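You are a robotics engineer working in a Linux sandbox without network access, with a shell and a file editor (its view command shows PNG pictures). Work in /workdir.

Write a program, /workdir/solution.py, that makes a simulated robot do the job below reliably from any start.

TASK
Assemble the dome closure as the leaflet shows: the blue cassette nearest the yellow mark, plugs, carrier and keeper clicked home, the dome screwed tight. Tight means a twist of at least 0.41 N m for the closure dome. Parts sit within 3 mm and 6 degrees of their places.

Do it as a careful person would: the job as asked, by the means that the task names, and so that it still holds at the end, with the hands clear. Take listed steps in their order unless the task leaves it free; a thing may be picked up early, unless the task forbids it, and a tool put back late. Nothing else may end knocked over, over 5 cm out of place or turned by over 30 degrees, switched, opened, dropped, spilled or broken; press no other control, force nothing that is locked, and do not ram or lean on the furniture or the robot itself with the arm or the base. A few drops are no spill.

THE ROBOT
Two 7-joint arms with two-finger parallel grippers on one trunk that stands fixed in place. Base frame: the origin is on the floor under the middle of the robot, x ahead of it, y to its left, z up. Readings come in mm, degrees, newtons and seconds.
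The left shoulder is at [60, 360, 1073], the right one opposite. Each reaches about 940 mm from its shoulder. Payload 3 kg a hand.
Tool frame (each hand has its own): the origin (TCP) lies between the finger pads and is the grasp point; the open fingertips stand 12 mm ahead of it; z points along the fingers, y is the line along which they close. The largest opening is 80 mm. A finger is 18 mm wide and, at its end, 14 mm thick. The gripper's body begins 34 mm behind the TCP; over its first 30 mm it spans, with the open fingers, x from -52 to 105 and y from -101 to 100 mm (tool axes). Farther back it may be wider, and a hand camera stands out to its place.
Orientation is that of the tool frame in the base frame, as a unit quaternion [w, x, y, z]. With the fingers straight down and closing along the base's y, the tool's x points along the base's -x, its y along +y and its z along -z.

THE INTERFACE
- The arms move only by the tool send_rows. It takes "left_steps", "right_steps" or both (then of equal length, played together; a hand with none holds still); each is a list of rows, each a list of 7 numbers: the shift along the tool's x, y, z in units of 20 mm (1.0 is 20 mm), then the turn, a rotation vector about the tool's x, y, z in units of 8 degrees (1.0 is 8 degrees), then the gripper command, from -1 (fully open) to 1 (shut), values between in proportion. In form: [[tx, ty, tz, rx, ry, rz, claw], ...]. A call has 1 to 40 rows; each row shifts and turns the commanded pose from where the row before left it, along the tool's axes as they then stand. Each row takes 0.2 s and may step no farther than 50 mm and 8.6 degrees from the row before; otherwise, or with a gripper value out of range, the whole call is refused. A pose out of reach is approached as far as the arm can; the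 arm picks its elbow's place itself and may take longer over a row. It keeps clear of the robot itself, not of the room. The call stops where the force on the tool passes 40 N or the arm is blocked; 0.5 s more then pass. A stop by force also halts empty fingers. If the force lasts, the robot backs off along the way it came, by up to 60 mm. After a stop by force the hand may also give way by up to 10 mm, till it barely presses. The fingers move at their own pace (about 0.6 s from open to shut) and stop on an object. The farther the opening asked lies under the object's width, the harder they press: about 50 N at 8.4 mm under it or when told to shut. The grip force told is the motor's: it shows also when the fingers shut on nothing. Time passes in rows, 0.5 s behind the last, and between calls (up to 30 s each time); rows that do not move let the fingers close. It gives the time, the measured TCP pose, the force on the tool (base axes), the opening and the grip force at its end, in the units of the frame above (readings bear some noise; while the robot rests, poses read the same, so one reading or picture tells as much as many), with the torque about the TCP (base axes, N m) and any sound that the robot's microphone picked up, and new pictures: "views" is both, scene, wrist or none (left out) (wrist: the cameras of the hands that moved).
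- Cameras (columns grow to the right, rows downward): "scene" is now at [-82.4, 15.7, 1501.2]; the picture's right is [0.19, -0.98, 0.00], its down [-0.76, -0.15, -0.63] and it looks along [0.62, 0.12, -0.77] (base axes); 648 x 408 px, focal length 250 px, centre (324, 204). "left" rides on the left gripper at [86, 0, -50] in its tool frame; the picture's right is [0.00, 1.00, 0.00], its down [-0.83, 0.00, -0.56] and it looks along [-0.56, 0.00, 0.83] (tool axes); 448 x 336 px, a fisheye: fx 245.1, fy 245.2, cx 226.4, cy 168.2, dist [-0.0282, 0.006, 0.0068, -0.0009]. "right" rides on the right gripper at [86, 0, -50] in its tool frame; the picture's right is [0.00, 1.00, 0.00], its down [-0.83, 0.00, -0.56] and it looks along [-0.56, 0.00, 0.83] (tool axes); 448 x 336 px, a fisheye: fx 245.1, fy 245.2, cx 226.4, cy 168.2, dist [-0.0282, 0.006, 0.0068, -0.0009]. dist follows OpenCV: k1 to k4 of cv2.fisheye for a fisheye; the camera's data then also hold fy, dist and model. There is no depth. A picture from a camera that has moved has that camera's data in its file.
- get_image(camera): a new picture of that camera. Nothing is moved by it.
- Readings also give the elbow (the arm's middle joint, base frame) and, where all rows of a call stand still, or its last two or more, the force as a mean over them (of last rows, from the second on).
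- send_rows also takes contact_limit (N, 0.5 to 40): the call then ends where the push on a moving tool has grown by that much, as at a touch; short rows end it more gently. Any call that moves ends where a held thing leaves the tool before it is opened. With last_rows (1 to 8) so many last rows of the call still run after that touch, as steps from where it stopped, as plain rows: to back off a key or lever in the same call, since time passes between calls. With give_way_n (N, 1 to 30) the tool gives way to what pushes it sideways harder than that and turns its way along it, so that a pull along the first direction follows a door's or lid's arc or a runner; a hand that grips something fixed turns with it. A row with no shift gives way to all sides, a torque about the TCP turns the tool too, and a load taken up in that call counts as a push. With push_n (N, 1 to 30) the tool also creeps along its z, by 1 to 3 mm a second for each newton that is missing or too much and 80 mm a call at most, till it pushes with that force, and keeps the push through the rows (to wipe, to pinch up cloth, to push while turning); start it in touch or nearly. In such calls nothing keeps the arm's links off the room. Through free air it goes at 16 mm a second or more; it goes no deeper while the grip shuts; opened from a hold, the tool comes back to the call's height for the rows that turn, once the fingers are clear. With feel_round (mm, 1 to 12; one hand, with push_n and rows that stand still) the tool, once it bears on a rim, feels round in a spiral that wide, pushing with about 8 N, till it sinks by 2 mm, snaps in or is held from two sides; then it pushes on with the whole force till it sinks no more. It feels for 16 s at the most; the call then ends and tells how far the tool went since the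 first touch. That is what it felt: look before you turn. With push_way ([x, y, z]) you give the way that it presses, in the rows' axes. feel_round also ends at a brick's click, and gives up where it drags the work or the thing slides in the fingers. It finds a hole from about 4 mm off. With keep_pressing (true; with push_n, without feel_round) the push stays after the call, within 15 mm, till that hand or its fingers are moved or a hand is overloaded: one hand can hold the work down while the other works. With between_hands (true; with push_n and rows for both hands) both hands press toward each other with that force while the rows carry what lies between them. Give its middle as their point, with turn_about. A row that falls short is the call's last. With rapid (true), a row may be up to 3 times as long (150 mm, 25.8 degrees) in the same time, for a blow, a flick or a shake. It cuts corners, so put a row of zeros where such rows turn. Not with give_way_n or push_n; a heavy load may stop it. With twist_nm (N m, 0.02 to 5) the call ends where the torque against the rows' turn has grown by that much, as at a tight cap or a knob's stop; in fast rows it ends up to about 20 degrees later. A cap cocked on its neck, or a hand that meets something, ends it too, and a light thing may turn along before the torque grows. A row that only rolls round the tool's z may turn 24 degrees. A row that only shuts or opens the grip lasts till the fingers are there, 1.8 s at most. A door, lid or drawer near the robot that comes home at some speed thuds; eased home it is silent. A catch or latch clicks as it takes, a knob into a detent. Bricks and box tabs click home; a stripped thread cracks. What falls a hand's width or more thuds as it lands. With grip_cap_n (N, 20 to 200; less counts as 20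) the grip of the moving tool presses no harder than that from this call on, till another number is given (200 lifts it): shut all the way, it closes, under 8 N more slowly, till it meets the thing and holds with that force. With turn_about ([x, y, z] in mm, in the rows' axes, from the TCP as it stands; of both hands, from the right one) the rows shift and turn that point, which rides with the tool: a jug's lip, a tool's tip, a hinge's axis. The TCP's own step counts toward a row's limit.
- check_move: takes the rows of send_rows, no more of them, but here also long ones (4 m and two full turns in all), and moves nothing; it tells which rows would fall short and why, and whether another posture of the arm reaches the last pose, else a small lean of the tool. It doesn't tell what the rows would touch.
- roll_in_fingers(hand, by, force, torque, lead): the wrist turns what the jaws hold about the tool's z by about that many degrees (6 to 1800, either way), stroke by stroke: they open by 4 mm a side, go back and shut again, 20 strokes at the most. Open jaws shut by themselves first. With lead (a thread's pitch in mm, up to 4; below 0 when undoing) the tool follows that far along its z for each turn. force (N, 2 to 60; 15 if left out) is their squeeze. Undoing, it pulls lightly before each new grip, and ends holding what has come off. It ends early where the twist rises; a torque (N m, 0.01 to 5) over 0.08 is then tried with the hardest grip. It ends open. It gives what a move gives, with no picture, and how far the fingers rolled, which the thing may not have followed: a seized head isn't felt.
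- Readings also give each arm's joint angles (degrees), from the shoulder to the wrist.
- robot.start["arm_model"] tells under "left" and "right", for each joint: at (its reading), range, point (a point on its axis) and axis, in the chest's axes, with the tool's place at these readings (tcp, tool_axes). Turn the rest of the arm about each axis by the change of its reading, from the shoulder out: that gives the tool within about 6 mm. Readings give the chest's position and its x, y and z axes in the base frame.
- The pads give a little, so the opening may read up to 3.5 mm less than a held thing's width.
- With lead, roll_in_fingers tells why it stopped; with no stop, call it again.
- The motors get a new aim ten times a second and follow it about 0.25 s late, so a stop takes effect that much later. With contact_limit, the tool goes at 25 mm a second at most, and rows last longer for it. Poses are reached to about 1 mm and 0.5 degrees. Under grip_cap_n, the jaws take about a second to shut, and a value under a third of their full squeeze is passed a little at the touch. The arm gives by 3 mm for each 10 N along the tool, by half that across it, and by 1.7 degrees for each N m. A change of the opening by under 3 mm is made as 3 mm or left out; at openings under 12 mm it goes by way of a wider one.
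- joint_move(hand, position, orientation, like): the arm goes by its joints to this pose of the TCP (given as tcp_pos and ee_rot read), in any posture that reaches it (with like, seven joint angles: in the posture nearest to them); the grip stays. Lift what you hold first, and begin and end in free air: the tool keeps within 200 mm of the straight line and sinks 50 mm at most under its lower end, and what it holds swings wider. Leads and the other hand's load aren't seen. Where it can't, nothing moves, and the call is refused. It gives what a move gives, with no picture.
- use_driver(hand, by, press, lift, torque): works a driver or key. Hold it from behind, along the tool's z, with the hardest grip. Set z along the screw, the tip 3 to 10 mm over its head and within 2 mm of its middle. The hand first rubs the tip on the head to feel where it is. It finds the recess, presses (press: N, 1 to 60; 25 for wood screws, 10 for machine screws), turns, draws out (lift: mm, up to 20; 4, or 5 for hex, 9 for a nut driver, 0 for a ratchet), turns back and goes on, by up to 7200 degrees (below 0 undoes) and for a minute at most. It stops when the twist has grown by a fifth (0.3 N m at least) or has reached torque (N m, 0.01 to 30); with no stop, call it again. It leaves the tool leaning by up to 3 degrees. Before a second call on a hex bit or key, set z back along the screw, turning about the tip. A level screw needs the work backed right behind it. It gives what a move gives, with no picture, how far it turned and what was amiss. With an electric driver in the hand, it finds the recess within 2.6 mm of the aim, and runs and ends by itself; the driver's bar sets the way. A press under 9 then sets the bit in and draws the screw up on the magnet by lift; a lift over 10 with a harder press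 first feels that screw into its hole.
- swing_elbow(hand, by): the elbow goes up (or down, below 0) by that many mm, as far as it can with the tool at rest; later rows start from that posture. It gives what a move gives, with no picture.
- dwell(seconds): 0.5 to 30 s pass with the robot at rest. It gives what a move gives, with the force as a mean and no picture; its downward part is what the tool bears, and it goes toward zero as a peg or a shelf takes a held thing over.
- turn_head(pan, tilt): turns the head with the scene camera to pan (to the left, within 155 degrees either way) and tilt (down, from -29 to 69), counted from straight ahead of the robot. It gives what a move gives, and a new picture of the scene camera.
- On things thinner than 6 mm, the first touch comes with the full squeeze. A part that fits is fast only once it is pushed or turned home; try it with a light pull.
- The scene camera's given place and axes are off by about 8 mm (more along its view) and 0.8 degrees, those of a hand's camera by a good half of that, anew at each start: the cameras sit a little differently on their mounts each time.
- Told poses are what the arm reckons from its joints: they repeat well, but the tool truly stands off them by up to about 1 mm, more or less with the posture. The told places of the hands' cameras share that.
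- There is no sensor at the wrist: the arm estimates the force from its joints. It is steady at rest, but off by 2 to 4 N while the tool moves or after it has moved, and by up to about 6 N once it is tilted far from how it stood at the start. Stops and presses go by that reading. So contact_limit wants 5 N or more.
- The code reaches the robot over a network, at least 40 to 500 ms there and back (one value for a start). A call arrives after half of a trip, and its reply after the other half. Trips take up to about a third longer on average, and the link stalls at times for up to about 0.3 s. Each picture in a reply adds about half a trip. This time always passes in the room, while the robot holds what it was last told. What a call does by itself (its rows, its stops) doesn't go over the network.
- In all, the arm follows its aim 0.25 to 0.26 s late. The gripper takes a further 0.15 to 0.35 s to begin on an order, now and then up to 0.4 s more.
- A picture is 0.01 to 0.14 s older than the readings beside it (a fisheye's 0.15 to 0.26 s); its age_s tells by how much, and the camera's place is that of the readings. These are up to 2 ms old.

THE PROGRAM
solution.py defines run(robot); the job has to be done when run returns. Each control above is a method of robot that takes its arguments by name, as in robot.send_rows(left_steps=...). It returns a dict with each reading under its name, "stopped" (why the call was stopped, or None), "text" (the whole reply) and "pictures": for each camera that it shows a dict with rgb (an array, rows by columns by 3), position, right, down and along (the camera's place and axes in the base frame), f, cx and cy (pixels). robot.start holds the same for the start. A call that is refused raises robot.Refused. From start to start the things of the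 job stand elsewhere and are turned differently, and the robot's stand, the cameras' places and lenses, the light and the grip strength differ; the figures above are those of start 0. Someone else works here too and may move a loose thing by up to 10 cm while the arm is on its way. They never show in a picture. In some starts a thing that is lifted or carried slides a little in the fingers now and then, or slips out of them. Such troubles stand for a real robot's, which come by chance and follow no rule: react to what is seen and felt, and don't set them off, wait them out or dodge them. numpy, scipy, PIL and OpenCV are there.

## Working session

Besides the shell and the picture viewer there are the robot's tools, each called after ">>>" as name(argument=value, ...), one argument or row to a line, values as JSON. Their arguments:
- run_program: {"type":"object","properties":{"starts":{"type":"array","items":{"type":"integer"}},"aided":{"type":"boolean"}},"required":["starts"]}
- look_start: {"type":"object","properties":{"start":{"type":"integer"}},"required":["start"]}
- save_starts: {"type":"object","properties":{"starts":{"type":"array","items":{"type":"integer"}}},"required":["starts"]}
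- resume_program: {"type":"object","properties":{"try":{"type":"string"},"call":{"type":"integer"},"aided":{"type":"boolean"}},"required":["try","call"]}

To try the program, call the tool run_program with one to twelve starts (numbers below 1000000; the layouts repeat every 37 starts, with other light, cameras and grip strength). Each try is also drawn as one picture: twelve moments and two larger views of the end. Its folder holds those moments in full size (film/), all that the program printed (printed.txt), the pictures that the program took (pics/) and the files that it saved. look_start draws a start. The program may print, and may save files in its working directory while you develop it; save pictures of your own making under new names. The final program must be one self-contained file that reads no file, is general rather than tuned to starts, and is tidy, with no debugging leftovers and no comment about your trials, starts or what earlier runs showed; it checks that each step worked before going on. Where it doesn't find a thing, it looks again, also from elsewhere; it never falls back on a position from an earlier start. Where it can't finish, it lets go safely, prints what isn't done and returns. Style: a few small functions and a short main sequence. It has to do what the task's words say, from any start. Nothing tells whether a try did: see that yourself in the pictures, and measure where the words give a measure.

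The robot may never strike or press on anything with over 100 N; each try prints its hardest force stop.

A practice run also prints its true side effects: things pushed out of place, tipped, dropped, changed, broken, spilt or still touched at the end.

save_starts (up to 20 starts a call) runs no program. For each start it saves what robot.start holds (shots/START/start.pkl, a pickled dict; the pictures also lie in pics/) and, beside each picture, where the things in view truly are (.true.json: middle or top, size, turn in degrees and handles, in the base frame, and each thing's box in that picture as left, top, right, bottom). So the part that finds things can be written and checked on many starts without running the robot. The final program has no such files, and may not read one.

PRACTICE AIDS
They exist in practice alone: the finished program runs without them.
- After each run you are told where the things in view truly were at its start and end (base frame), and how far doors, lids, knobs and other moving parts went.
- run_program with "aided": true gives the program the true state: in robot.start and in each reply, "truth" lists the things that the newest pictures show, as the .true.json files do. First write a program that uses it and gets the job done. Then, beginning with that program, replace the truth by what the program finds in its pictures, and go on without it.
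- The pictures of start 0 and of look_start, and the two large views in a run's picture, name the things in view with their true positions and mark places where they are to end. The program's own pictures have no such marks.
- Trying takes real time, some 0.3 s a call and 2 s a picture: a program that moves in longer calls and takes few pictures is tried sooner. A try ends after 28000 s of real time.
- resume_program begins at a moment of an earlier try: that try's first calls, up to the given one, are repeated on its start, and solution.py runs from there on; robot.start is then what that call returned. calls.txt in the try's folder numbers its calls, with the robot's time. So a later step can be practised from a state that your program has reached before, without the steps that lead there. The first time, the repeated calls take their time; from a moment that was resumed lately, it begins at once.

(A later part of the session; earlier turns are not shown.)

```bash
cd /workdir/dev; ls -la; wc -l p*.py; cat build.sh; cat p00_head.py p10_geom.py p20_parts.py
```

```text
total 344
drwxr-xr-x 2 agent agent  4096 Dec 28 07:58 .
drwxr-xr-x 8 agent agent  4096 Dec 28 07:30 ..
-rwxr-xr-x 1 agent agent   169 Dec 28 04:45 build.sh
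-rw-r--r-- 1 agent agent  1634 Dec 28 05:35 c1.py
-rw-r--r-- 1 agent agent   630 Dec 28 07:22 c2.py
-rw-r--r-- 1 agent agent  1035 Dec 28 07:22 c3.py
-rw-r--r-- 1 agent agent   381 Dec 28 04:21 e1.py
-rw-r--r-- 1 agent agent  1758 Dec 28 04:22 e2.py
-rw-r--r-- 1 agent agent  1280 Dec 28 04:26 e3.py
-rw-r--r-- 1 agent agent  2006 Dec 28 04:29 e4.py
-rw-r--r-- 1 agent agent   134 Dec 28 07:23 ed.py
-rw-r--r-- 1 agent agent  1477 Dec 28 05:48 f1.py
-rw-r--r-- 1 agent agent  1366 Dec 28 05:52 f2.py
-rw-r--r-- 1 agent agent  1330 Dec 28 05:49 f3.py
-rw-r--r-- 1 agent agent   706 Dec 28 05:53 f4.py
-rw-r--r-- 1 agent agent  1302 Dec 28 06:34 f5.py
-rw-r--r-- 1 agent agent   761 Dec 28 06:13 f6.py
-rw-r--r-- 1 agent agent  1110 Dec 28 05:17 fake.py
-rw-r--r-- 1 agent agent  2212 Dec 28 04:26 kin0.py
-rw-r--r-- 1 agent agent   576 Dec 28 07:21 lg.py
-rw-r--r-- 1 agent agent  2758 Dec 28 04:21 lib0.py
-rw-r--r-- 1 agent agent   953 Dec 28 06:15 load.py
-rw-r--r-- 1 agent agent  3815 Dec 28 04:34 m1.pkl
-rw-r--r-- 1 agent agent  1573 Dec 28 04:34 m1.py
-rw-r--r-- 1 agent agent  1660 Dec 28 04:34 m2.py
-rw-r--r-- 1 agent agent 12227 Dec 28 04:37 m3.pkl
-rw-r--r-- 1 agent agent  4746 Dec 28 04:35 m3.py
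-rw-r--r-- 1 agent agent   285 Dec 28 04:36 m4.py
-rw-r--r-- 1 agent agent  5482 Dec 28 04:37 m5.py
-rw-r--r-- 1 agent agent  6735 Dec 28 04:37 meas.py
-rw-r--r-- 1 agent agent   285 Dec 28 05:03 mkres.py
-rw-r--r-- 1 agent agent   393 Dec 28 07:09 p00_head.py
-rw-r--r-- 1 agent agent  6611 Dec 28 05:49 p10_geom.py
-rw-r--r-- 1 agent agent  2678 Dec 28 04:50 p20_parts.py
-rw-r--r-- 1 agent agent  8199 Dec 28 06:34 p30_vision.py
-rw-r--r-- 1 agent agent 10434 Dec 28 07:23 p40_arm.py
-rw-r--r-- 1 agent agent  8578 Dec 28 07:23 p50_plan.py
-rw-r--r-- 1 agent agent  5423 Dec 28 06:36 p55_find.py
-rw-r--r-- 1 agent agent  5814 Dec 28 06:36 p60_bench.py
-rw-r--r-- 1 agent agent  7578 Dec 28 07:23 p70_steps.py
-rw-r--r-- 1 agent agent  5407 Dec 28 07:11 p80_screw.py
-rw-r--r-- 1 agent agent  1755 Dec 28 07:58 rp.py
-rw-r--r-- 1 agent agent   894 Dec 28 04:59 sh2.py
-rw-r--r-- 1 agent agent   634 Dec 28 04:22 sheet.py
-rw-r--r-- 1 agent agent   548 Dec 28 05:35 sv.py
-rw-r--r-- 1 agent agent   255 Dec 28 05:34 sv2.py
-rw-r--r-- 1 agent agent   848 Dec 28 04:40 t1.py
-rw-r--r-- 1 agent agent  1528 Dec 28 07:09 t10.py
-rw-r--r-- 1 agent agent   856 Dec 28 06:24 t11.py
-rw-r--r-- 1 agent agent   827 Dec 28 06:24 t12.py
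-rw-r--r-- 1 agent agent   777 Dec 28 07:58 t13.py
-rw-r--r-- 1 agent agent   334 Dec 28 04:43 t2.py
-rw-r--r-- 1 agent agent  1441 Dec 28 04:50 t3.py
-rw-r--r-- 1 agent agent  1030 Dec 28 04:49 t4.py
-rw-r--r-- 1 agent agent  1168 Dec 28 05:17 t5.py
-rw-r--r-- 1 agent agent   747 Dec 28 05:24 t6.py
-rw-r--r-- 1 agent agent   881 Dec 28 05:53 t7.py
-rw-r--r-- 1 agent agent  1531 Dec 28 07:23 t8.py
-rw-r--r-- 1 agent agent   522 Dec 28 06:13 t9.py
-rw-r--r-- 1 agent agent  1492 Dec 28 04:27 vis0.py
-rw-r--r-- 1 agent agent   353 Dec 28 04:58 x1.py
-rw-r--r-- 1 agent agent   848 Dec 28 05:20 x2.py
-rw-r--r-- 1 agent agent   583 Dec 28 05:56 x3.py
-rw-r--r-- 1 agent agent   953 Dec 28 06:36 x4.py
-rw-r--r-- 1 agent agent   358 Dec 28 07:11 x5.py
-rw-r--r-- 1 agent agent  4998 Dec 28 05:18 x_lib.py
-rw-r--r-- 1 agent agent  2390 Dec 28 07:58 x_log.py
-rw-r--r-- 1 agent agent  3552 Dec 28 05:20 x_res.py
-rw-r--r-- 1 agent agent  1456 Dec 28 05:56 x_truth.py
   13 p00_head.py
  156 p10_geom.py
   46 p20_parts.py
  159 p30_vision.py
  206 p40_arm.py
  163 p50_plan.py
   90 p55_find.py
  108 p60_bench.py
  182 p70_steps.py
  126 p80_screw.py
 1249 total
#!/bin/bash
# build.sh [extra files]  -> solution.py
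cd /workdir/dev; cat p[0-9]*.py "$@" > ../solution.py; python -m py_compile ../solution.py && rm -rf ../__pycache__
"""Assembles the dome closure: ring, plugs, carrier, cassettes, keeper, dome."""
from collections import namedtuple
from contextlib import suppress
from copy import copy
from functools import cached_property, lru_cache, reduce
from itertools import islice, permutations, product

import cv2
import numpy as np
from scipy.fft import irfft2, rfft2
from scipy.spatial.transform import Rotation


# ---------------------------------------------------------------- geometry
# Lengths are in mm, angles in degrees; a pose is a 4 x 4 matrix.

TABLE = 740.0
UP = np.array([0.0, 0.0, 1.0])
inv = np.linalg.inv


def unit(v):
    v = np.asarray(v, float)
    return v / np.maximum(np.linalg.norm(v, axis=-1, keepdims=True), 1e-9)


def shift(x=0.0, y=0.0, z=0.0):
    pose = np.eye(4)
    pose[:3, 3] = x, y, z
    return pose


def turn(x=0.0, y=0.0, z=0.0):
    pose = np.eye(4)
    pose[:3, :3] = cv2.Rodrigues(np.radians([float(x), float(y), float(z)]))[0]
    return pose


def nudge(six):
    return shift(*six[:3]) @ turn(*six[3:6])


def turn_between(a, b):
    """Rotation vector that takes pose a to pose b, in a's axes."""
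    return Rotation.from_matrix(a[:3, :3].T @ b[:3, :3]).as_rotvec(degrees=True)


def apply(pose, points):
    return np.asarray(points, float) @ pose[:3, :3].T + pose[:3, 3]


def lifted(pose, height):
    return shift(z=height) @ pose


def lean(pose):
    """How far a tool's fingers are from pointing straight down."""
    return np.degrees(np.arccos(np.clip(-pose[..., 2, 2], -1, 1)))


def box(x0, x1, y0, y1, z0, z1, solid=True, seen=True):
    low, high = np.array([x0, y0, z0], float), np.array([x1, y1, z1], float)
    return Block(False, (low + high) / 2, np.abs(high - low) / 2, solid, seen)


def cyl(r, z0, z1, x=0.0, y=0.0, solid=True, seen=True):
    return Block(True, np.array([x, y, (z0 + z1) / 2]), np.array([r, r, (z1 - z0) / 2]), solid, seen)


Block = namedtuple("Block", "round mid half solid seen")


class Shape:
    """Boxes and upright cylinders, added or cut away in turn; 'seen' ones give edges to match."""

    def __init__(self, *blocks):
        self.blocks = blocks
        low = np.min([b.mid - b.half for b in blocks], axis=0)
        high = np.max([b.mid + b.half for b in blocks], axis=0)
        self.mid, self.half = (low + high) / 2, (high - low) / 2
        self.cell = max(self.half.max() / 14, 1.2)

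    def distance(self, points):
        result = np.full(points.shape[:-1], 1e6)
        for b in self.blocks:
            d = np.abs(points - b.mid)
            if b.round:
                parts = [np.hypot(d[..., 0], d[..., 1]) - b.half[0], d[..., 2] - b.half[2]]
            else:
                parts = [d[..., i] - b.half[i] for i in range(3)]
            d = np.sqrt(sum(np.maximum(p, 0) ** 2 for p in parts)) + np.minimum(reduce(np.maximum, parts), 0)
            result = np.minimum(result, d) if b.solid else np.maximum(result, -d)
        return result

    def _spread(self, length):
        n = max(int(length / min(0.8 * self.cell, 2.5)), 1)
        return (np.arange(n) + 0.5) / n * 2 - 1

    @cached_property
    def creases(self):
        """Points on the sharp outer edges, and the edges' directions there."""
        points, ways = [], []
        for b in (b for b in self.blocks if b.seen):
            if b.round:
                for end, a in product((-1, 1), np.pi * self._spread(2 * np.pi * b.half[0])):
                    points.append(b.mid + b.half * [np.cos(a), np.sin(a), end])
                    ways.append([-np.sin(a), np.cos(a), 0])
                continue
            for axis, s, t in product(range(3), (-1, 1), (-1, 1)):
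                for u in self._spread(2 * b.half[axis]):
                    points.append(b.mid + b.half * np.roll([u, s, t], axis))
                    ways.append(np.eye(3)[axis])
        points, ways = np.array(points), np.array(ways)
        a = unit(np.cross(ways, UP) + np.abs(ways[:, 2:]) * [1, 0, 0])
        b = np.cross(ways, a)
        filled = sum(self.distance(points + 0.2 * (s * a + t * b)) < 0 for s, t in product((-1, 1), repeat=2))
        return points[filled == 1], ways[filled == 1]

    @cached_property
    def skin(self):
        """Points on the solid blocks' edges and flanks, for finding collisions."""
        points = []
        for b in (b for b in self.blocks if b.solid):
            if b.round:
                angles, heights = np.arange(24) * np.pi / 12, np.linspace(-1, 1, 2 + int(b.half[2] / 10))
                points += [b.mid + b.half * [np.cos(a), np.sin(a), h] for a, h in product(angles, heights)]
            else:
                points += [b.mid + b.half * np.roll([u, s, t], axis) for axis, s, t in product(range(3), (-1, 1), (-1, 1))
                           for u in np.linspace(-1, 1, 3 + int(b.half[axis] / 5))]
        return np.array(points)

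    @cached_property
    def cloud(self):
        """Points that lie densely over the whole surface, for drawing silhouettes."""
        grid = np.stack(np.meshgrid(*(np.linspace(m - h, m + h, 2 + int(3 * h / self.cell))
                                      for m, h in zip(self.mid, self.half - 0.2))), -1).reshape(-1, 3)
        return grid[np.abs(self.distance(grid) / self.cell + 0.4) < 0.4]

    def gap(self, pose, other, other_pose, enough=40.0):
        """The distance to another shape (below 0 where they overlap), counted up to 'enough'."""
        result, relative = enough, inv(other_pose) @ pose
        for a, b, a_in_b in ((self, other, relative), (other, self, inv(relative))):
            points = apply(a_in_b, a.skin)
            near = (np.abs(points - b.mid) < b.half + result).all(1)
            result = b.distance(points[near]).min(initial=result)
        return result

    def outline(self, eye):
        """The creases, and the cylinders' flanks as seen from the eye."""
        points, ways = map(list, self.creases)
        for b in (b for b in self.blocks if b.round and b.solid and b.seen):
            d = eye[:2] - b.mid[:2]
            if np.hypot(*d) > 1.05 * b.half[0]:
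                for side, u in product((-1, 1), self._spread(2 * b.half[2])):
                    a = np.arctan2(d[1], d[0]) + side * np.arccos(b.half[0] / np.hypot(*d))
                    points.append(b.mid + b.half * [np.cos(a), np.sin(a), u])
                    ways.append(UP)
        return np.array(points), np.array(ways)

    def crossed(self, starts, ways, reach):
        """Whether each ray passes through the shape within its reach."""
        ways = np.where(np.abs(ways) < 1e-9, 1e-9, ways)
        a, b = (self.mid - self.half - starts) / ways, (self.mid + self.half - starts) / ways
        enter = np.maximum(np.minimum(a, b).max(1), 0)
        leave = np.minimum(np.maximum(a, b).min(1), reach)
        hit = enter < leave
        depth = enter[hit, None] + (leave - enter)[hit, None] * np.linspace(0.02, 1, 40) ** 1.6
        hit[hit] = (self.distance(starts[hit, None] + depth[..., None] * ways[hit, None]) < -0.12).any(1)
        return hit


# ---------------------------------------------------------------- the parts
# Each part's frame has its origin under its middle and stands as the part is assembled.
# The base's lugs lie along its x; its yellow mark is on the -y side.

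BASE = Shape(
    cyl(45, 0, 16, seen=False), cyl(53, 16, 23.6, seen=False), cyl(42, 23.6, 42, seen=False),
    box(-57, 57, -11, 11, 4, 23.6, seen=False), box(-93, 93, -11, 11, 4, 23.6),
    cyl(3.9, 4, 23.6, x=82.1, solid=False), cyl(3.9, 4, 23.6, x=-82.1, solid=False),
    cyl(40, 42, 44.3), box(-32.2, 32.2, -18.2, 18.2, 44.3, 52), box(-30.5, 30.5, -16.5, 16.5, 44.3, 52, solid=False),
    *(cyl(r, 44.3, 51.2, y=y, solid=r > 8) for y in (-29, 29) for r in (9.2, 7.2)))
RING = Shape(cyl(49, 0, 8), cyl(42.9, 0, 8, solid=False))
PLUG = Shape(cyl(5.9, 0, 7.8), cyl(7.9, 7.8, 21.1))
CARRIER = Shape(box(-29, 29, -15, 15, 0, 67.6), box(-21.1, 21.1, -15, 15, 9.5, 67.6, solid=False))
CASSETTE = Shape(box(-24.4, 24.4, -3, 3, 0, 79.5))
KEEPER = Shape(box(-27.9, 27.9, -15.4, 15.4, 0, 13.4))
DOME = Shape(cyl(47, 0, 116), cyl(43.7, 0, 112, solid=False), cyl(47, 116, 118, seen=False),
             cyl(41, 118, 125, seen=False), cyl(31, 125, 130, seen=False), cyl(21.9, 130, 144))
STAND = Shape(box(-36, 36, -64, 64, 0, 8), *(box(-28.2, 28.2, y - 6.5, y + 6.5, 8, 26) for y in (-42, 0, 42)))
LEAFLET = Shape(box(-210, 210, 0, 2, 0, 303), box(-210, 210, 2, 80, 40, 290, seen=False))

# The edges of one finger that its hand's camera sees, from the face of its pad.
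FINGER_EDGES = np.array([
    [8.59, 1.01, 9.23, 8.69, 8.01, 9.28], [8.79, 9.48, -4.5, 8.55, 9.47, 8.49],
    [-8.93, 1.0, -5.83, -9.05, 6.99, -5.91], [7.0, 8.13, -6.32, -7.0, 8.12, -6.31],
    [8.84, 9.2, -8.18, 9.8, 15.78, -19.65], [8.74, 14.31, 8.0, 8.73, 14.47, -3.99],
    [9.22, 16.03, -7.35, 9.74, 24.23, -20.49], [-9.46, 9.18, -8.14, -10.39, 14.56, -17.22]]).reshape(-1, 2, 3)
CAMERA_MOUNT = shift(86, 0, -50.6) @ turn(y=-34.2) @ turn(z=90)


class Fingers(Shape):
    """A hand's fingers and body, in its tool frame."""

    def __init__(self, opening):
        self.pad = opening / 2
        steps = ((0, 15.5, -7, 12.2), (7, 22, -16, -7), (11, 27, -36, -16))
        super().__init__(box(-22, 22, -103, 103, -110, -33),
                         *(box(-10, 10, s * (self.pad + a - 0.5), s * (self.pad + b), z0, z1)
                           for s in (-1, 1) for a, b, z0, z1 in steps))

    def outline(self, eye):
        ends = FINGER_EDGES + [0, self.pad, 0]
        a, b = np.concatenate([ends, ends * [1, -1, 1]]).transpose(1, 0, 2)
        t = np.linspace(0, 1, 10)[:, None, None]
        return (a + t * (b - a)).reshape(-1, 3), np.tile(unit(b - a), (10, 1))
```

```bash
cd /workdir/dev; cat p30_vision.py p40_arm.py
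```

```text
# ---------------------------------------------------------------- measuring poses in pictures

Fit = namedtuple("Fit", "pose quality count")


def sample(image, pixels, how=cv2.INTER_CUBIC):
    p = np.atleast_2d(*np.clip(np.moveaxis(pixels, -1, 0), -1e4, 1e4).astype(np.float32))
    return cv2.remap(image, *p, how, borderMode=cv2.BORDER_REPLICATE)


def tints(rgb):
    """Each pixel's lightness, redness and blueness against the table's, which is warmer than the hand's grey."""
    values = np.log(rgb + 4) @ np.float32([[1 / 12, 1, 0], [1 / 12, -1, -1], [1 / 12, 0, 1]])
    tan = np.median(values[-8:-2, 150:300], (0, 1)) + np.float32([0, 0.11, -0.17])
    for reach in (0.12, 0.06):
        near = (np.linalg.norm((values - tan)[..., 1:], axis=2) < reach) & (values[..., 0] > tan[0] - 0.2)
        tan = np.median(values[near], 0) if near.sum() > 1000 else tan
    return np.maximum(values - tan, np.float32([-0.3, -9, -9]))


class View:
    """A hand camera's picture with its pose, and the shapes (with their poses) that may hide things in it."""

    def __init__(self, picture, pose, blockers=()):
        self.lens, self.pose, self.eye, self.blockers = picture, pose, pose[:3, 3], list(blockers)
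        self.rgb = cv2.GaussianBlur(picture["rgb"].astype(np.float32), (0, 0), 0.7)
        self.tints = tints(self.rgb)

    def toward(self, thing, *blockers):
        """This view, with all the other things as blockers too."""
        view = copy(self)
        view.blockers = [*self.blockers, *blockers, *((t.shape, t.pose) for t in thing.others)]
        return view

    def project(self, points):
        lens, c = self.lens, (points - self.eye) @ self.pose[:3, :3]
        r = np.hypot(c[..., 0], c[..., 1])
        angle = np.arctan2(r, c[..., 2])
        scale = angle * np.polyval([*lens["dist"][::-1], 1], np.minimum(angle, 1.5) ** 2) / np.maximum(r, 1e-9)
        return c[..., :2] * scale[..., None] * [lens["f"], lens["fy"]] + [lens["cx"], lens["cy"]]

    def shows(self, pixels):
        middle = np.array(self.rgb.shape[1::-1]) / 2
        return (np.abs(pixels - middle) < middle - 4).all(-1) & (np.linalg.norm(pixels - middle, axis=-1) < 240)

    def likeness(self, points, *colours):
        """How much the picture has one of these colours where the points lie, from 0 to 1."""
        seen, best = sample(self.tints, self.project(points)), 0
        for colour in colours:
            scale = np.minimum(np.linalg.norm(seen, axis=-1), 0.6 * np.linalg.norm(colour)) if any(colour) else 0.15
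            best = np.maximum(best, 1 / (1 + (np.linalg.norm(seen - colour, axis=-1) / (scale + 1e-6)) ** 4))
        return best

    def hidden(self, points, blockers):
        ways, reach = unit(self.eye - points), np.linalg.norm(self.eye - points, axis=1)
        result = np.zeros(len(points), bool)
        for shape, pose in blockers:
            result |= shape.crossed(apply(inv(pose), points), ways @ pose[:3, :3], reach)
        return result

    @cached_property
    def depths(self):
        """Roughly how far each pixel sees before one of the known things is in the way."""
        result = np.full(self.rgb.shape[:2], 1e4, np.float32)
        for shape, pose in self.blockers:
            points = apply(pose, shape.cloud)
            pixels, far = self.project(points), np.linalg.norm(points - self.eye, axis=1)
            keep = self.shows(pixels)
            if keep.any():
                own = np.full_like(result, 1e4)
                np.minimum.at(own, tuple(pixels[keep].astype(int).T[::-1]), np.float32(far[keep]))
                dot = int(shape.cell * self.lens["f"] / np.median(far[keep]) * 0.45) * 2 + 3
                result = np.minimum(result, cv2.erode(own, np.ones((dot, dot))))
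        return result

    def sees(self, points):
        pixels = self.project(points)
        return self.shows(pixels) & (sample(self.depths, pixels, cv2.INTER_NEAREST) > np.linalg.norm(points - self.eye, axis=-1))

    def edges(self, shape, pose):
        """The shape's visible edge points (in its frame), their pixels and the edges' normals there."""
        points, ways = shape.outline(apply(inv(pose), self.eye))
        pixels = self.project(apply(pose, points))
        along = self.project(apply(pose, points + 0.1 * ways)) - pixels
        keep = self.shows(pixels)
        if not isinstance(shape, Fingers):
            keep[keep] = ~self.hidden(apply(pose, points[keep]), [(shape, pose), *self.blockers])
        return points[keep], pixels[keep], unit(along[keep])[:, ::-1] * [-1, 1]

    def contrast(self, pixels, normals, span):
        """Colour change per pixel along each normal, at half-pixel offsets within the span."""
        offsets = np.arange(-2 * span - 1, 2 * span + 2) / 2
        line = pixels[:, None] + offsets[:, None] * normals[:, None]
        side = normals[:, None, ::-1] * [1, -1]
        profile = sum(sample(self.rgb, line + k * side) for k in (-1, 0, 1)) / 3
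        return offsets[1:-1], np.linalg.norm(profile[:, 2:] - profile[:, :-2], axis=2)


def nearest_edges(offsets, contrast, reach):
    """For each profile, the offset of the likeliest edge and a weight for its strength."""
    before, at, after = contrast[:, :-2], contrast[:, 1:-1], contrast[:, 2:]
    score = at / (at + 15) * ((at > before) & (at >= after)) * np.exp(-0.5 * (offsets[1:-1] / reach) ** 2)
    pick = np.arange(len(score)), score.argmax(1)
    a, b, c = before[pick], at[pick], after[pick]
    fine = np.clip(0.25 * (a - c) / np.minimum(a - 2 * b + c, -1e-6), -0.25, 0.25)
    return offsets[1:-1][pick[1]] + fine, b ** 2 / (b ** 2 + 10 ** 2) * (score[pick] > 0)


def linearise(sights, place, x, span):
    """Contrast profiles across the model's edges, and how each edge moves with the six freedoms."""
    profiles, slopes = [], []
    for view, shape, offset in sights:
        points, pixels, normals = view.edges(shape, place(x) @ offset)
        if len(points):
            offsets, contrast = view.contrast(pixels, normals, span)
            moved = [view.project(apply(place(x + 0.01 * d) @ offset, points)) for d in np.eye(6)]
            profiles.append(contrast)
            slopes.append(((np.array(moved) - pixels) * normals).sum(-1).T / 0.01)
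    return (offsets, np.vstack(profiles), np.vstack(slopes)) if profiles else None


def best_guess(offsets, contrast, slopes, slack):
    """Of many random displacements, the one that lays the most model edges on picture edges."""
    peaks = cv2.dilate(contrast, np.ones((1, 5))) <= contrast
    score = cv2.GaussianBlur((peaks * contrast / (contrast + 15)).astype(np.float32), (11, 1), 2.2) * 5.5
    rng, best = np.random.default_rng(0), np.zeros(6)
    for spread in (1.0, 0.25):
        tries = best + rng.normal(size=(2500, 6)) * slack * spread * np.linspace(0, 1.3, 2500)[:, None] ** 0.5
        column = np.clip(np.rint((tries @ slopes.T - offsets[0]) * 2).astype(int), 0, len(offsets) - 1)
        total = score[np.arange(len(score)), column].mean(1) - 0.004 * ((tries / slack) ** 2).sum(1)
        best = tries[total.argmax()]
    return best


def refine(sights, pose, frame, slack, search=16):
    """Fits a pose to the edges in the sights (view, shape, offset); slack is its doubt along and about frame's axes."""
    slack, rest, x = np.array(slack, float), inv(frame) @ pose, np.zeros(6)

    def place(x):
        return frame @ nudge(x) @ rest

    model = linearise(sights, place, x, search) if search else None
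    if model:
        x = best_guess(*model, slack)
    for reach in (2.0, 1.3, 0.9, 0.9):
        model = linearise(sights, place, x, 5)
        if not model:
            return Fit(pose, 0.0, 0)
        found, strength = nearest_edges(*model[:2], reach)
        slopes, step = model[2], np.zeros(6)
        for _ in range(5):
            weight = strength / (1 + ((slopes @ step - found) / (0.6 * reach)) ** 2) ** 2 / reach ** 2
            normal = slopes.T @ (slopes * weight[:, None]) + np.diag(slack ** -2)
            step = np.linalg.solve(normal, slopes.T @ (weight * found) - x / slack ** 2)
        x = x + step
    agree = np.abs(slopes @ step - found) < 0.8
    return Fit(place(x), float(np.mean(strength * agree)), len(found))


# ---------------------------------------------------------------- the arms

DOWN = turn(y=180)
HAND = Shape(box(-21, 21, -103, 103, -112, -34), box(-52, -21, -18, 18, -86, -46), cyl(48, -290, -112),
             box(21, 106, -22, 22, -90, -47), box(106, 119, -22, 22, -90, -62))


class Trouble(Exception):
    """A step did not go as it should."""


class Chain:
    """An arm's kinematics, for many postures at once."""

    def __init__(self, model, chest):
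        self.rest = np.radians(model["at"])
        self.low, self.high = np.radians(model["range"]).T
        self.points, self.axes = np.add(model["point"], chest), unit(model["axis"])
        self.tool = shift(*np.add(model["tcp"], chest))
        self.tool[:3, :3] = Rotation.from_matrix(np.transpose(model["tool_axes"])).as_matrix()

    def forward(self, angles):
        """Tool poses, and a point on and the direction of each joint's axis."""
        pose, points, axes = np.tile(np.eye(4), (len(angles), 1, 1)), [], []
        for point, axis, angle in zip(self.points, self.axes, (angles - self.rest).T[..., None, None]):
            points.append(pose[:, :3, :3] @ point + pose[:, :3, 3])
            axes.append(pose[:, :3, :3] @ axis)
            k = np.cross(np.eye(3), axis)
            pose[:, :3, :3] = pose[:, :3, :3] @ (np.eye(3) + np.sin(angle) * k + (1 - np.cos(angle)) * k @ k)
            pose[:, :3, 3] = points[-1] - pose[:, :3, :3] @ point
        return pose @ self.tool, np.stack(points, 1), np.stack(axes, 1)

    def strain(self, angles):
        """A cost that grows near the joints' limits and as the elbow swings out, and its slope."""
        half = (self.high - self.low) / 2
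        u, swing = (angles - self.low) / half - 1, angles * [0, 0, 1, 0, 0, 0, 0]
        return (2 * u ** 8 + 0.1 * u ** 2 + 0.3 * swing ** 2).sum(1), (16 * u ** 7 + 0.2 * u) / half + 0.6 * swing

    def solve(self, goals, angles):
        """Joint angles for the goals, found from the given ones, and their strain (inf if out of reach)."""
        for ease in [0.12] * 30 + [0] * 6:
            pose, points, axes = self.forward(angles)
            twist = Rotation.from_matrix(goals[:, :3, :3] @ pose[:, :3, :3].transpose(0, 2, 1)).as_rotvec()
            error = np.hstack([(goals - pose)[:, :3, 3] / 300, twist])
            moves = np.concatenate([np.cross(axes, pose[:, None, :3, 3] - points) / 300, axes], 2)
            step = -ease * self.strain(angles)[1].clip(-1, 1)
            rest = error - (step[:, None] @ moves)[:, 0]
            step += (moves @ np.linalg.solve(moves.transpose(0, 2, 1) @ moves + 0.002 * np.eye(6), rest[..., None]))[..., 0]
            step /= np.maximum(1, np.abs(step).max(1, keepdims=True) / 0.5)
            angles = np.clip(angles + step, self.low + 0.12, self.high - 0.12)
        return angles, np.where(np.linalg.norm(error, axis=1) < 0.003, self.strain(angles)[0], np.inf)

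    def postures(self, goals):
        """The least strained joint angles for each goal, and that strain."""
        seeds = self.rest * [1, 1, 0, 1, 0, 1, 0] + np.radians([[0] * 6 + [roll] for roll in (-150, -45, 60)])
        angles, strain = self.solve(np.repeat(goals, 3, axis=0), np.tile(seeds, (len(goals), 1)))
        best = np.arange(len(goals)) * 3 + strain.reshape(-1, 3).argmin(1)
        return angles[best], strain[best]


@lru_cache(maxsize=None)
def fingers(opening):
    return Fingers(opening)


def clearance(things, tool, opening, joints=None, load=None):
    """The least distance of a hand, its forearm (given the joints' points) and its load from the things."""
    bodies = [(HAND, tool), (fingers(round(opening)), tool)] + ([(load.shape, tool @ load.in_hand)] if load else [])
    least = min(apply(tool, HAND.skin)[:, 2].min() - TABLE, 40)
    for thing in (t for t in things if t.pose is not None and t is not load):
        for shape, pose in bodies:
            least = shape.gap(pose, thing.shape, thing.pose, least) if least > 0 else least
        if joints is not None:
            forearm = np.linspace(joints[3], joints[4], 6)
            least = min(least, thing.shape.distance(apply(inv(thing.pose), forearm)).min() - 95, joints[4, 2] - TABLE - 85)
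    return least


class Arm:
    """One arm: its readings, its camera and its moves among the things."""

    def __init__(self, robot, side, things):
        self.robot, self.side, self.things, self.reply = robot, side, things, robot.start
        self.chain = Chain(robot.start["arm_model"][side], robot.start["chest position"])
        self.mount, self.opening, self.load, self.clicks = CAMERA_MOUNT, 80.0, None, 0
        self.outward = 1 if side == "left" else -1
        self.home = shift(300, 460 * self.outward, 1130) @ DOWN

    def read(self, name):
        return np.array(self.reply[f"{self.side}_{name}"], float)

    @property
    def pose(self):
        pose = shift(*self.read("tcp_pos"))
        pose[:3, :3] = Rotation.from_quat(np.roll(self.read("ee_rot"), -1)).as_matrix()
        return pose

    @property
    def width(self):
        return float(self.read("width"))

    @property
    def angles(self):
        return np.radians(self.read("joint angles"))

    def order(self, control, **arguments):
        """Calls one of the robot's controls; returns why it was stopped, if so."""
        try:
            self.reply = control(**arguments)
        except self.robot.Refused as refusal:
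            raise Trouble(str(refusal))
        self.clicks += any(word in str(self.reply.get("heard")) for word in ("snap", "click"))
        if self.load:
            self.load.pose = self.pose @ self.load.in_hand
        return self.reply["stopped"]

    def send(self, steps, **options):
        """Plays steps (mm and degrees, in the tool's axes); returns why they were stopped, if so."""
        claw = float(np.clip(1 - self.opening / 40, -1, 1))
        rows = [[*map(float, np.divide(step, [20, 20, 20, 8, 8, 8])), claw] for step in steps]
        return self.order(self.robot.send_rows, **{f"{self.side}_steps": rows}, **options)

    def grip(self, opening, **options):
        self.opening = min(opening, 80.0)
        self.send([np.zeros(6)], **options)
        return self.width

    def glide(self, *goals, pace=25.0, **options):
        """Moves the tool in straight lines through the goals, by 'pace' mm a row; returns why it stopped, if so."""
        steps = []
        for start, goal in zip((self.pose, *goals), goals):
            way, twist = (inv(start) @ goal)[:3, 3], turn_between(start, goal)
            n = int(max(np.linalg.norm(way) / pace, np.linalg.norm(twist) / 8.4)) + 1
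            steps += [np.r_[apply(turn(*-twist * i / n), way), twist] / n for i in range(n)]
        for first in range(0, len(steps), 40):
            if self.send(steps[first:first + 40], **options):
                break
        return self.reply["stopped"]

    def move(self, *goals, **options):
        if self.glide(*goals, **options):
            raise Trouble(self.reply["stopped"])

    def look(self):
        self.send([np.zeros(6)], views="wrist")
        return View(self.reply["pictures"][self.side], self.pose @ self.mount, [(fingers(round(self.width)), self.pose)])

    def headroom(self, tool, joints):
        """How far a pose on the way must be raised to pass everything."""
        for rise in range(0, 330, 15):
            pose = lifted(tool, rise)
            lowest = apply(pose @ self.load.in_hand, self.load.shape.skin)[:, 2].min() if self.load else np.inf
            if min(lowest, pose[2, 3] - 25) > TABLE + 12 and \
                    clearance(self.things, pose, self.width, joints + rise * UP, self.load) > 18:
                return rise
        raise Trouble("no free way")

    def travel(self, goal, angles=None):
        """Goes straight over the table to the goal, turning as its joints would, no higher than need be."""
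        angles = self.chain.postures(goal[None])[0][0] if angles is None else angles
        start = self.pose
        n = 2 + int(max(np.linalg.norm((goal - start)[:3, 3]) / 30, np.abs(angles - self.angles).max() / 0.11))
        path, joints, _ = self.chain.forward(np.linspace(self.angles, angles, n))
        straighten = np.linspace(start[:3, 3], goal[:3, 3], n) - path[:, :3, 3]
        path[:, :3, 3] += straighten
        path[0], path[-1] = start, goal
        floor = path[:, 2, 3] + [self.headroom(*at) for at in zip(path, joints + straighten[:, None])]
        floor = np.maximum(floor, np.maximum(np.r_[floor[1:], 0], np.r_[0, floor[:-1]]))
        path[:, 2, 3] = np.minimum(np.maximum.accumulate(floor), np.maximum.accumulate(floor[::-1])[::-1])
        self.move(path[0], *path, path[-1], pace=35)
        if np.linalg.norm(self.pose[:3] - path[-1][:3], axis=0).clip(max=9) @ [30, 30, 30, 1] > 5:
            self.swing(path[-1], angles)
        self.move(goal, pace=15)

    def swing(self, goal, angles):
        """Goes by the joints, where the rows have left the arm in a posture that falls short."""
        quaternion = np.roll(Rotation.from_matrix(goal[:3, :3]).as_quat(), 1)
        if self.order(self.robot.joint_move, hand=self.side, position=goal[:3, 3].tolist(),
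                      orientation=quaternion.tolist(), like=np.degrees(angles).tolist()):
            raise Trouble(self.reply["stopped"])

    @property
    def parked(self):
        return np.linalg.norm((self.pose - self.home)[:3, 3]) < 20

    def park(self):
        if not self.parked:
            self.travel(self.home)

    def calibrate(self):
        """Finds how the camera sits on the hand from the edges of its own fingers, turning from a busy background."""
        for heading in (0, -50, 50, -100, 100):
            if heading:
                self.travel(shift(450, 300 * self.outward, 1080) @ turn(z=heading) @ DOWN)
            sights = []
            for opening in (20, 50, 80):
                self.grip(opening)
                sights.append((View(self.look().lens, CAMERA_MOUNT), Fingers(self.width), np.eye(4)))
            fit = max((refine(sights, CAMERA_MOUNT @ shift(*offset) @ inv(CAMERA_MOUNT), CAMERA_MOUNT, [4, 4, 4, 0.4, 0.4, 0.4])
                       for offset in product((-9, -3, 3, 9), (-9, -3, 3, 9), range(-18, 19, 6))), key=lambda f: f.quality)
            if fit.quality > 0.66:
                self.mount = inv(fit.pose) @ CAMERA_MOUNT
                return
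        raise Trouble(f"the {self.side} camera doesn't show its fingers")
```

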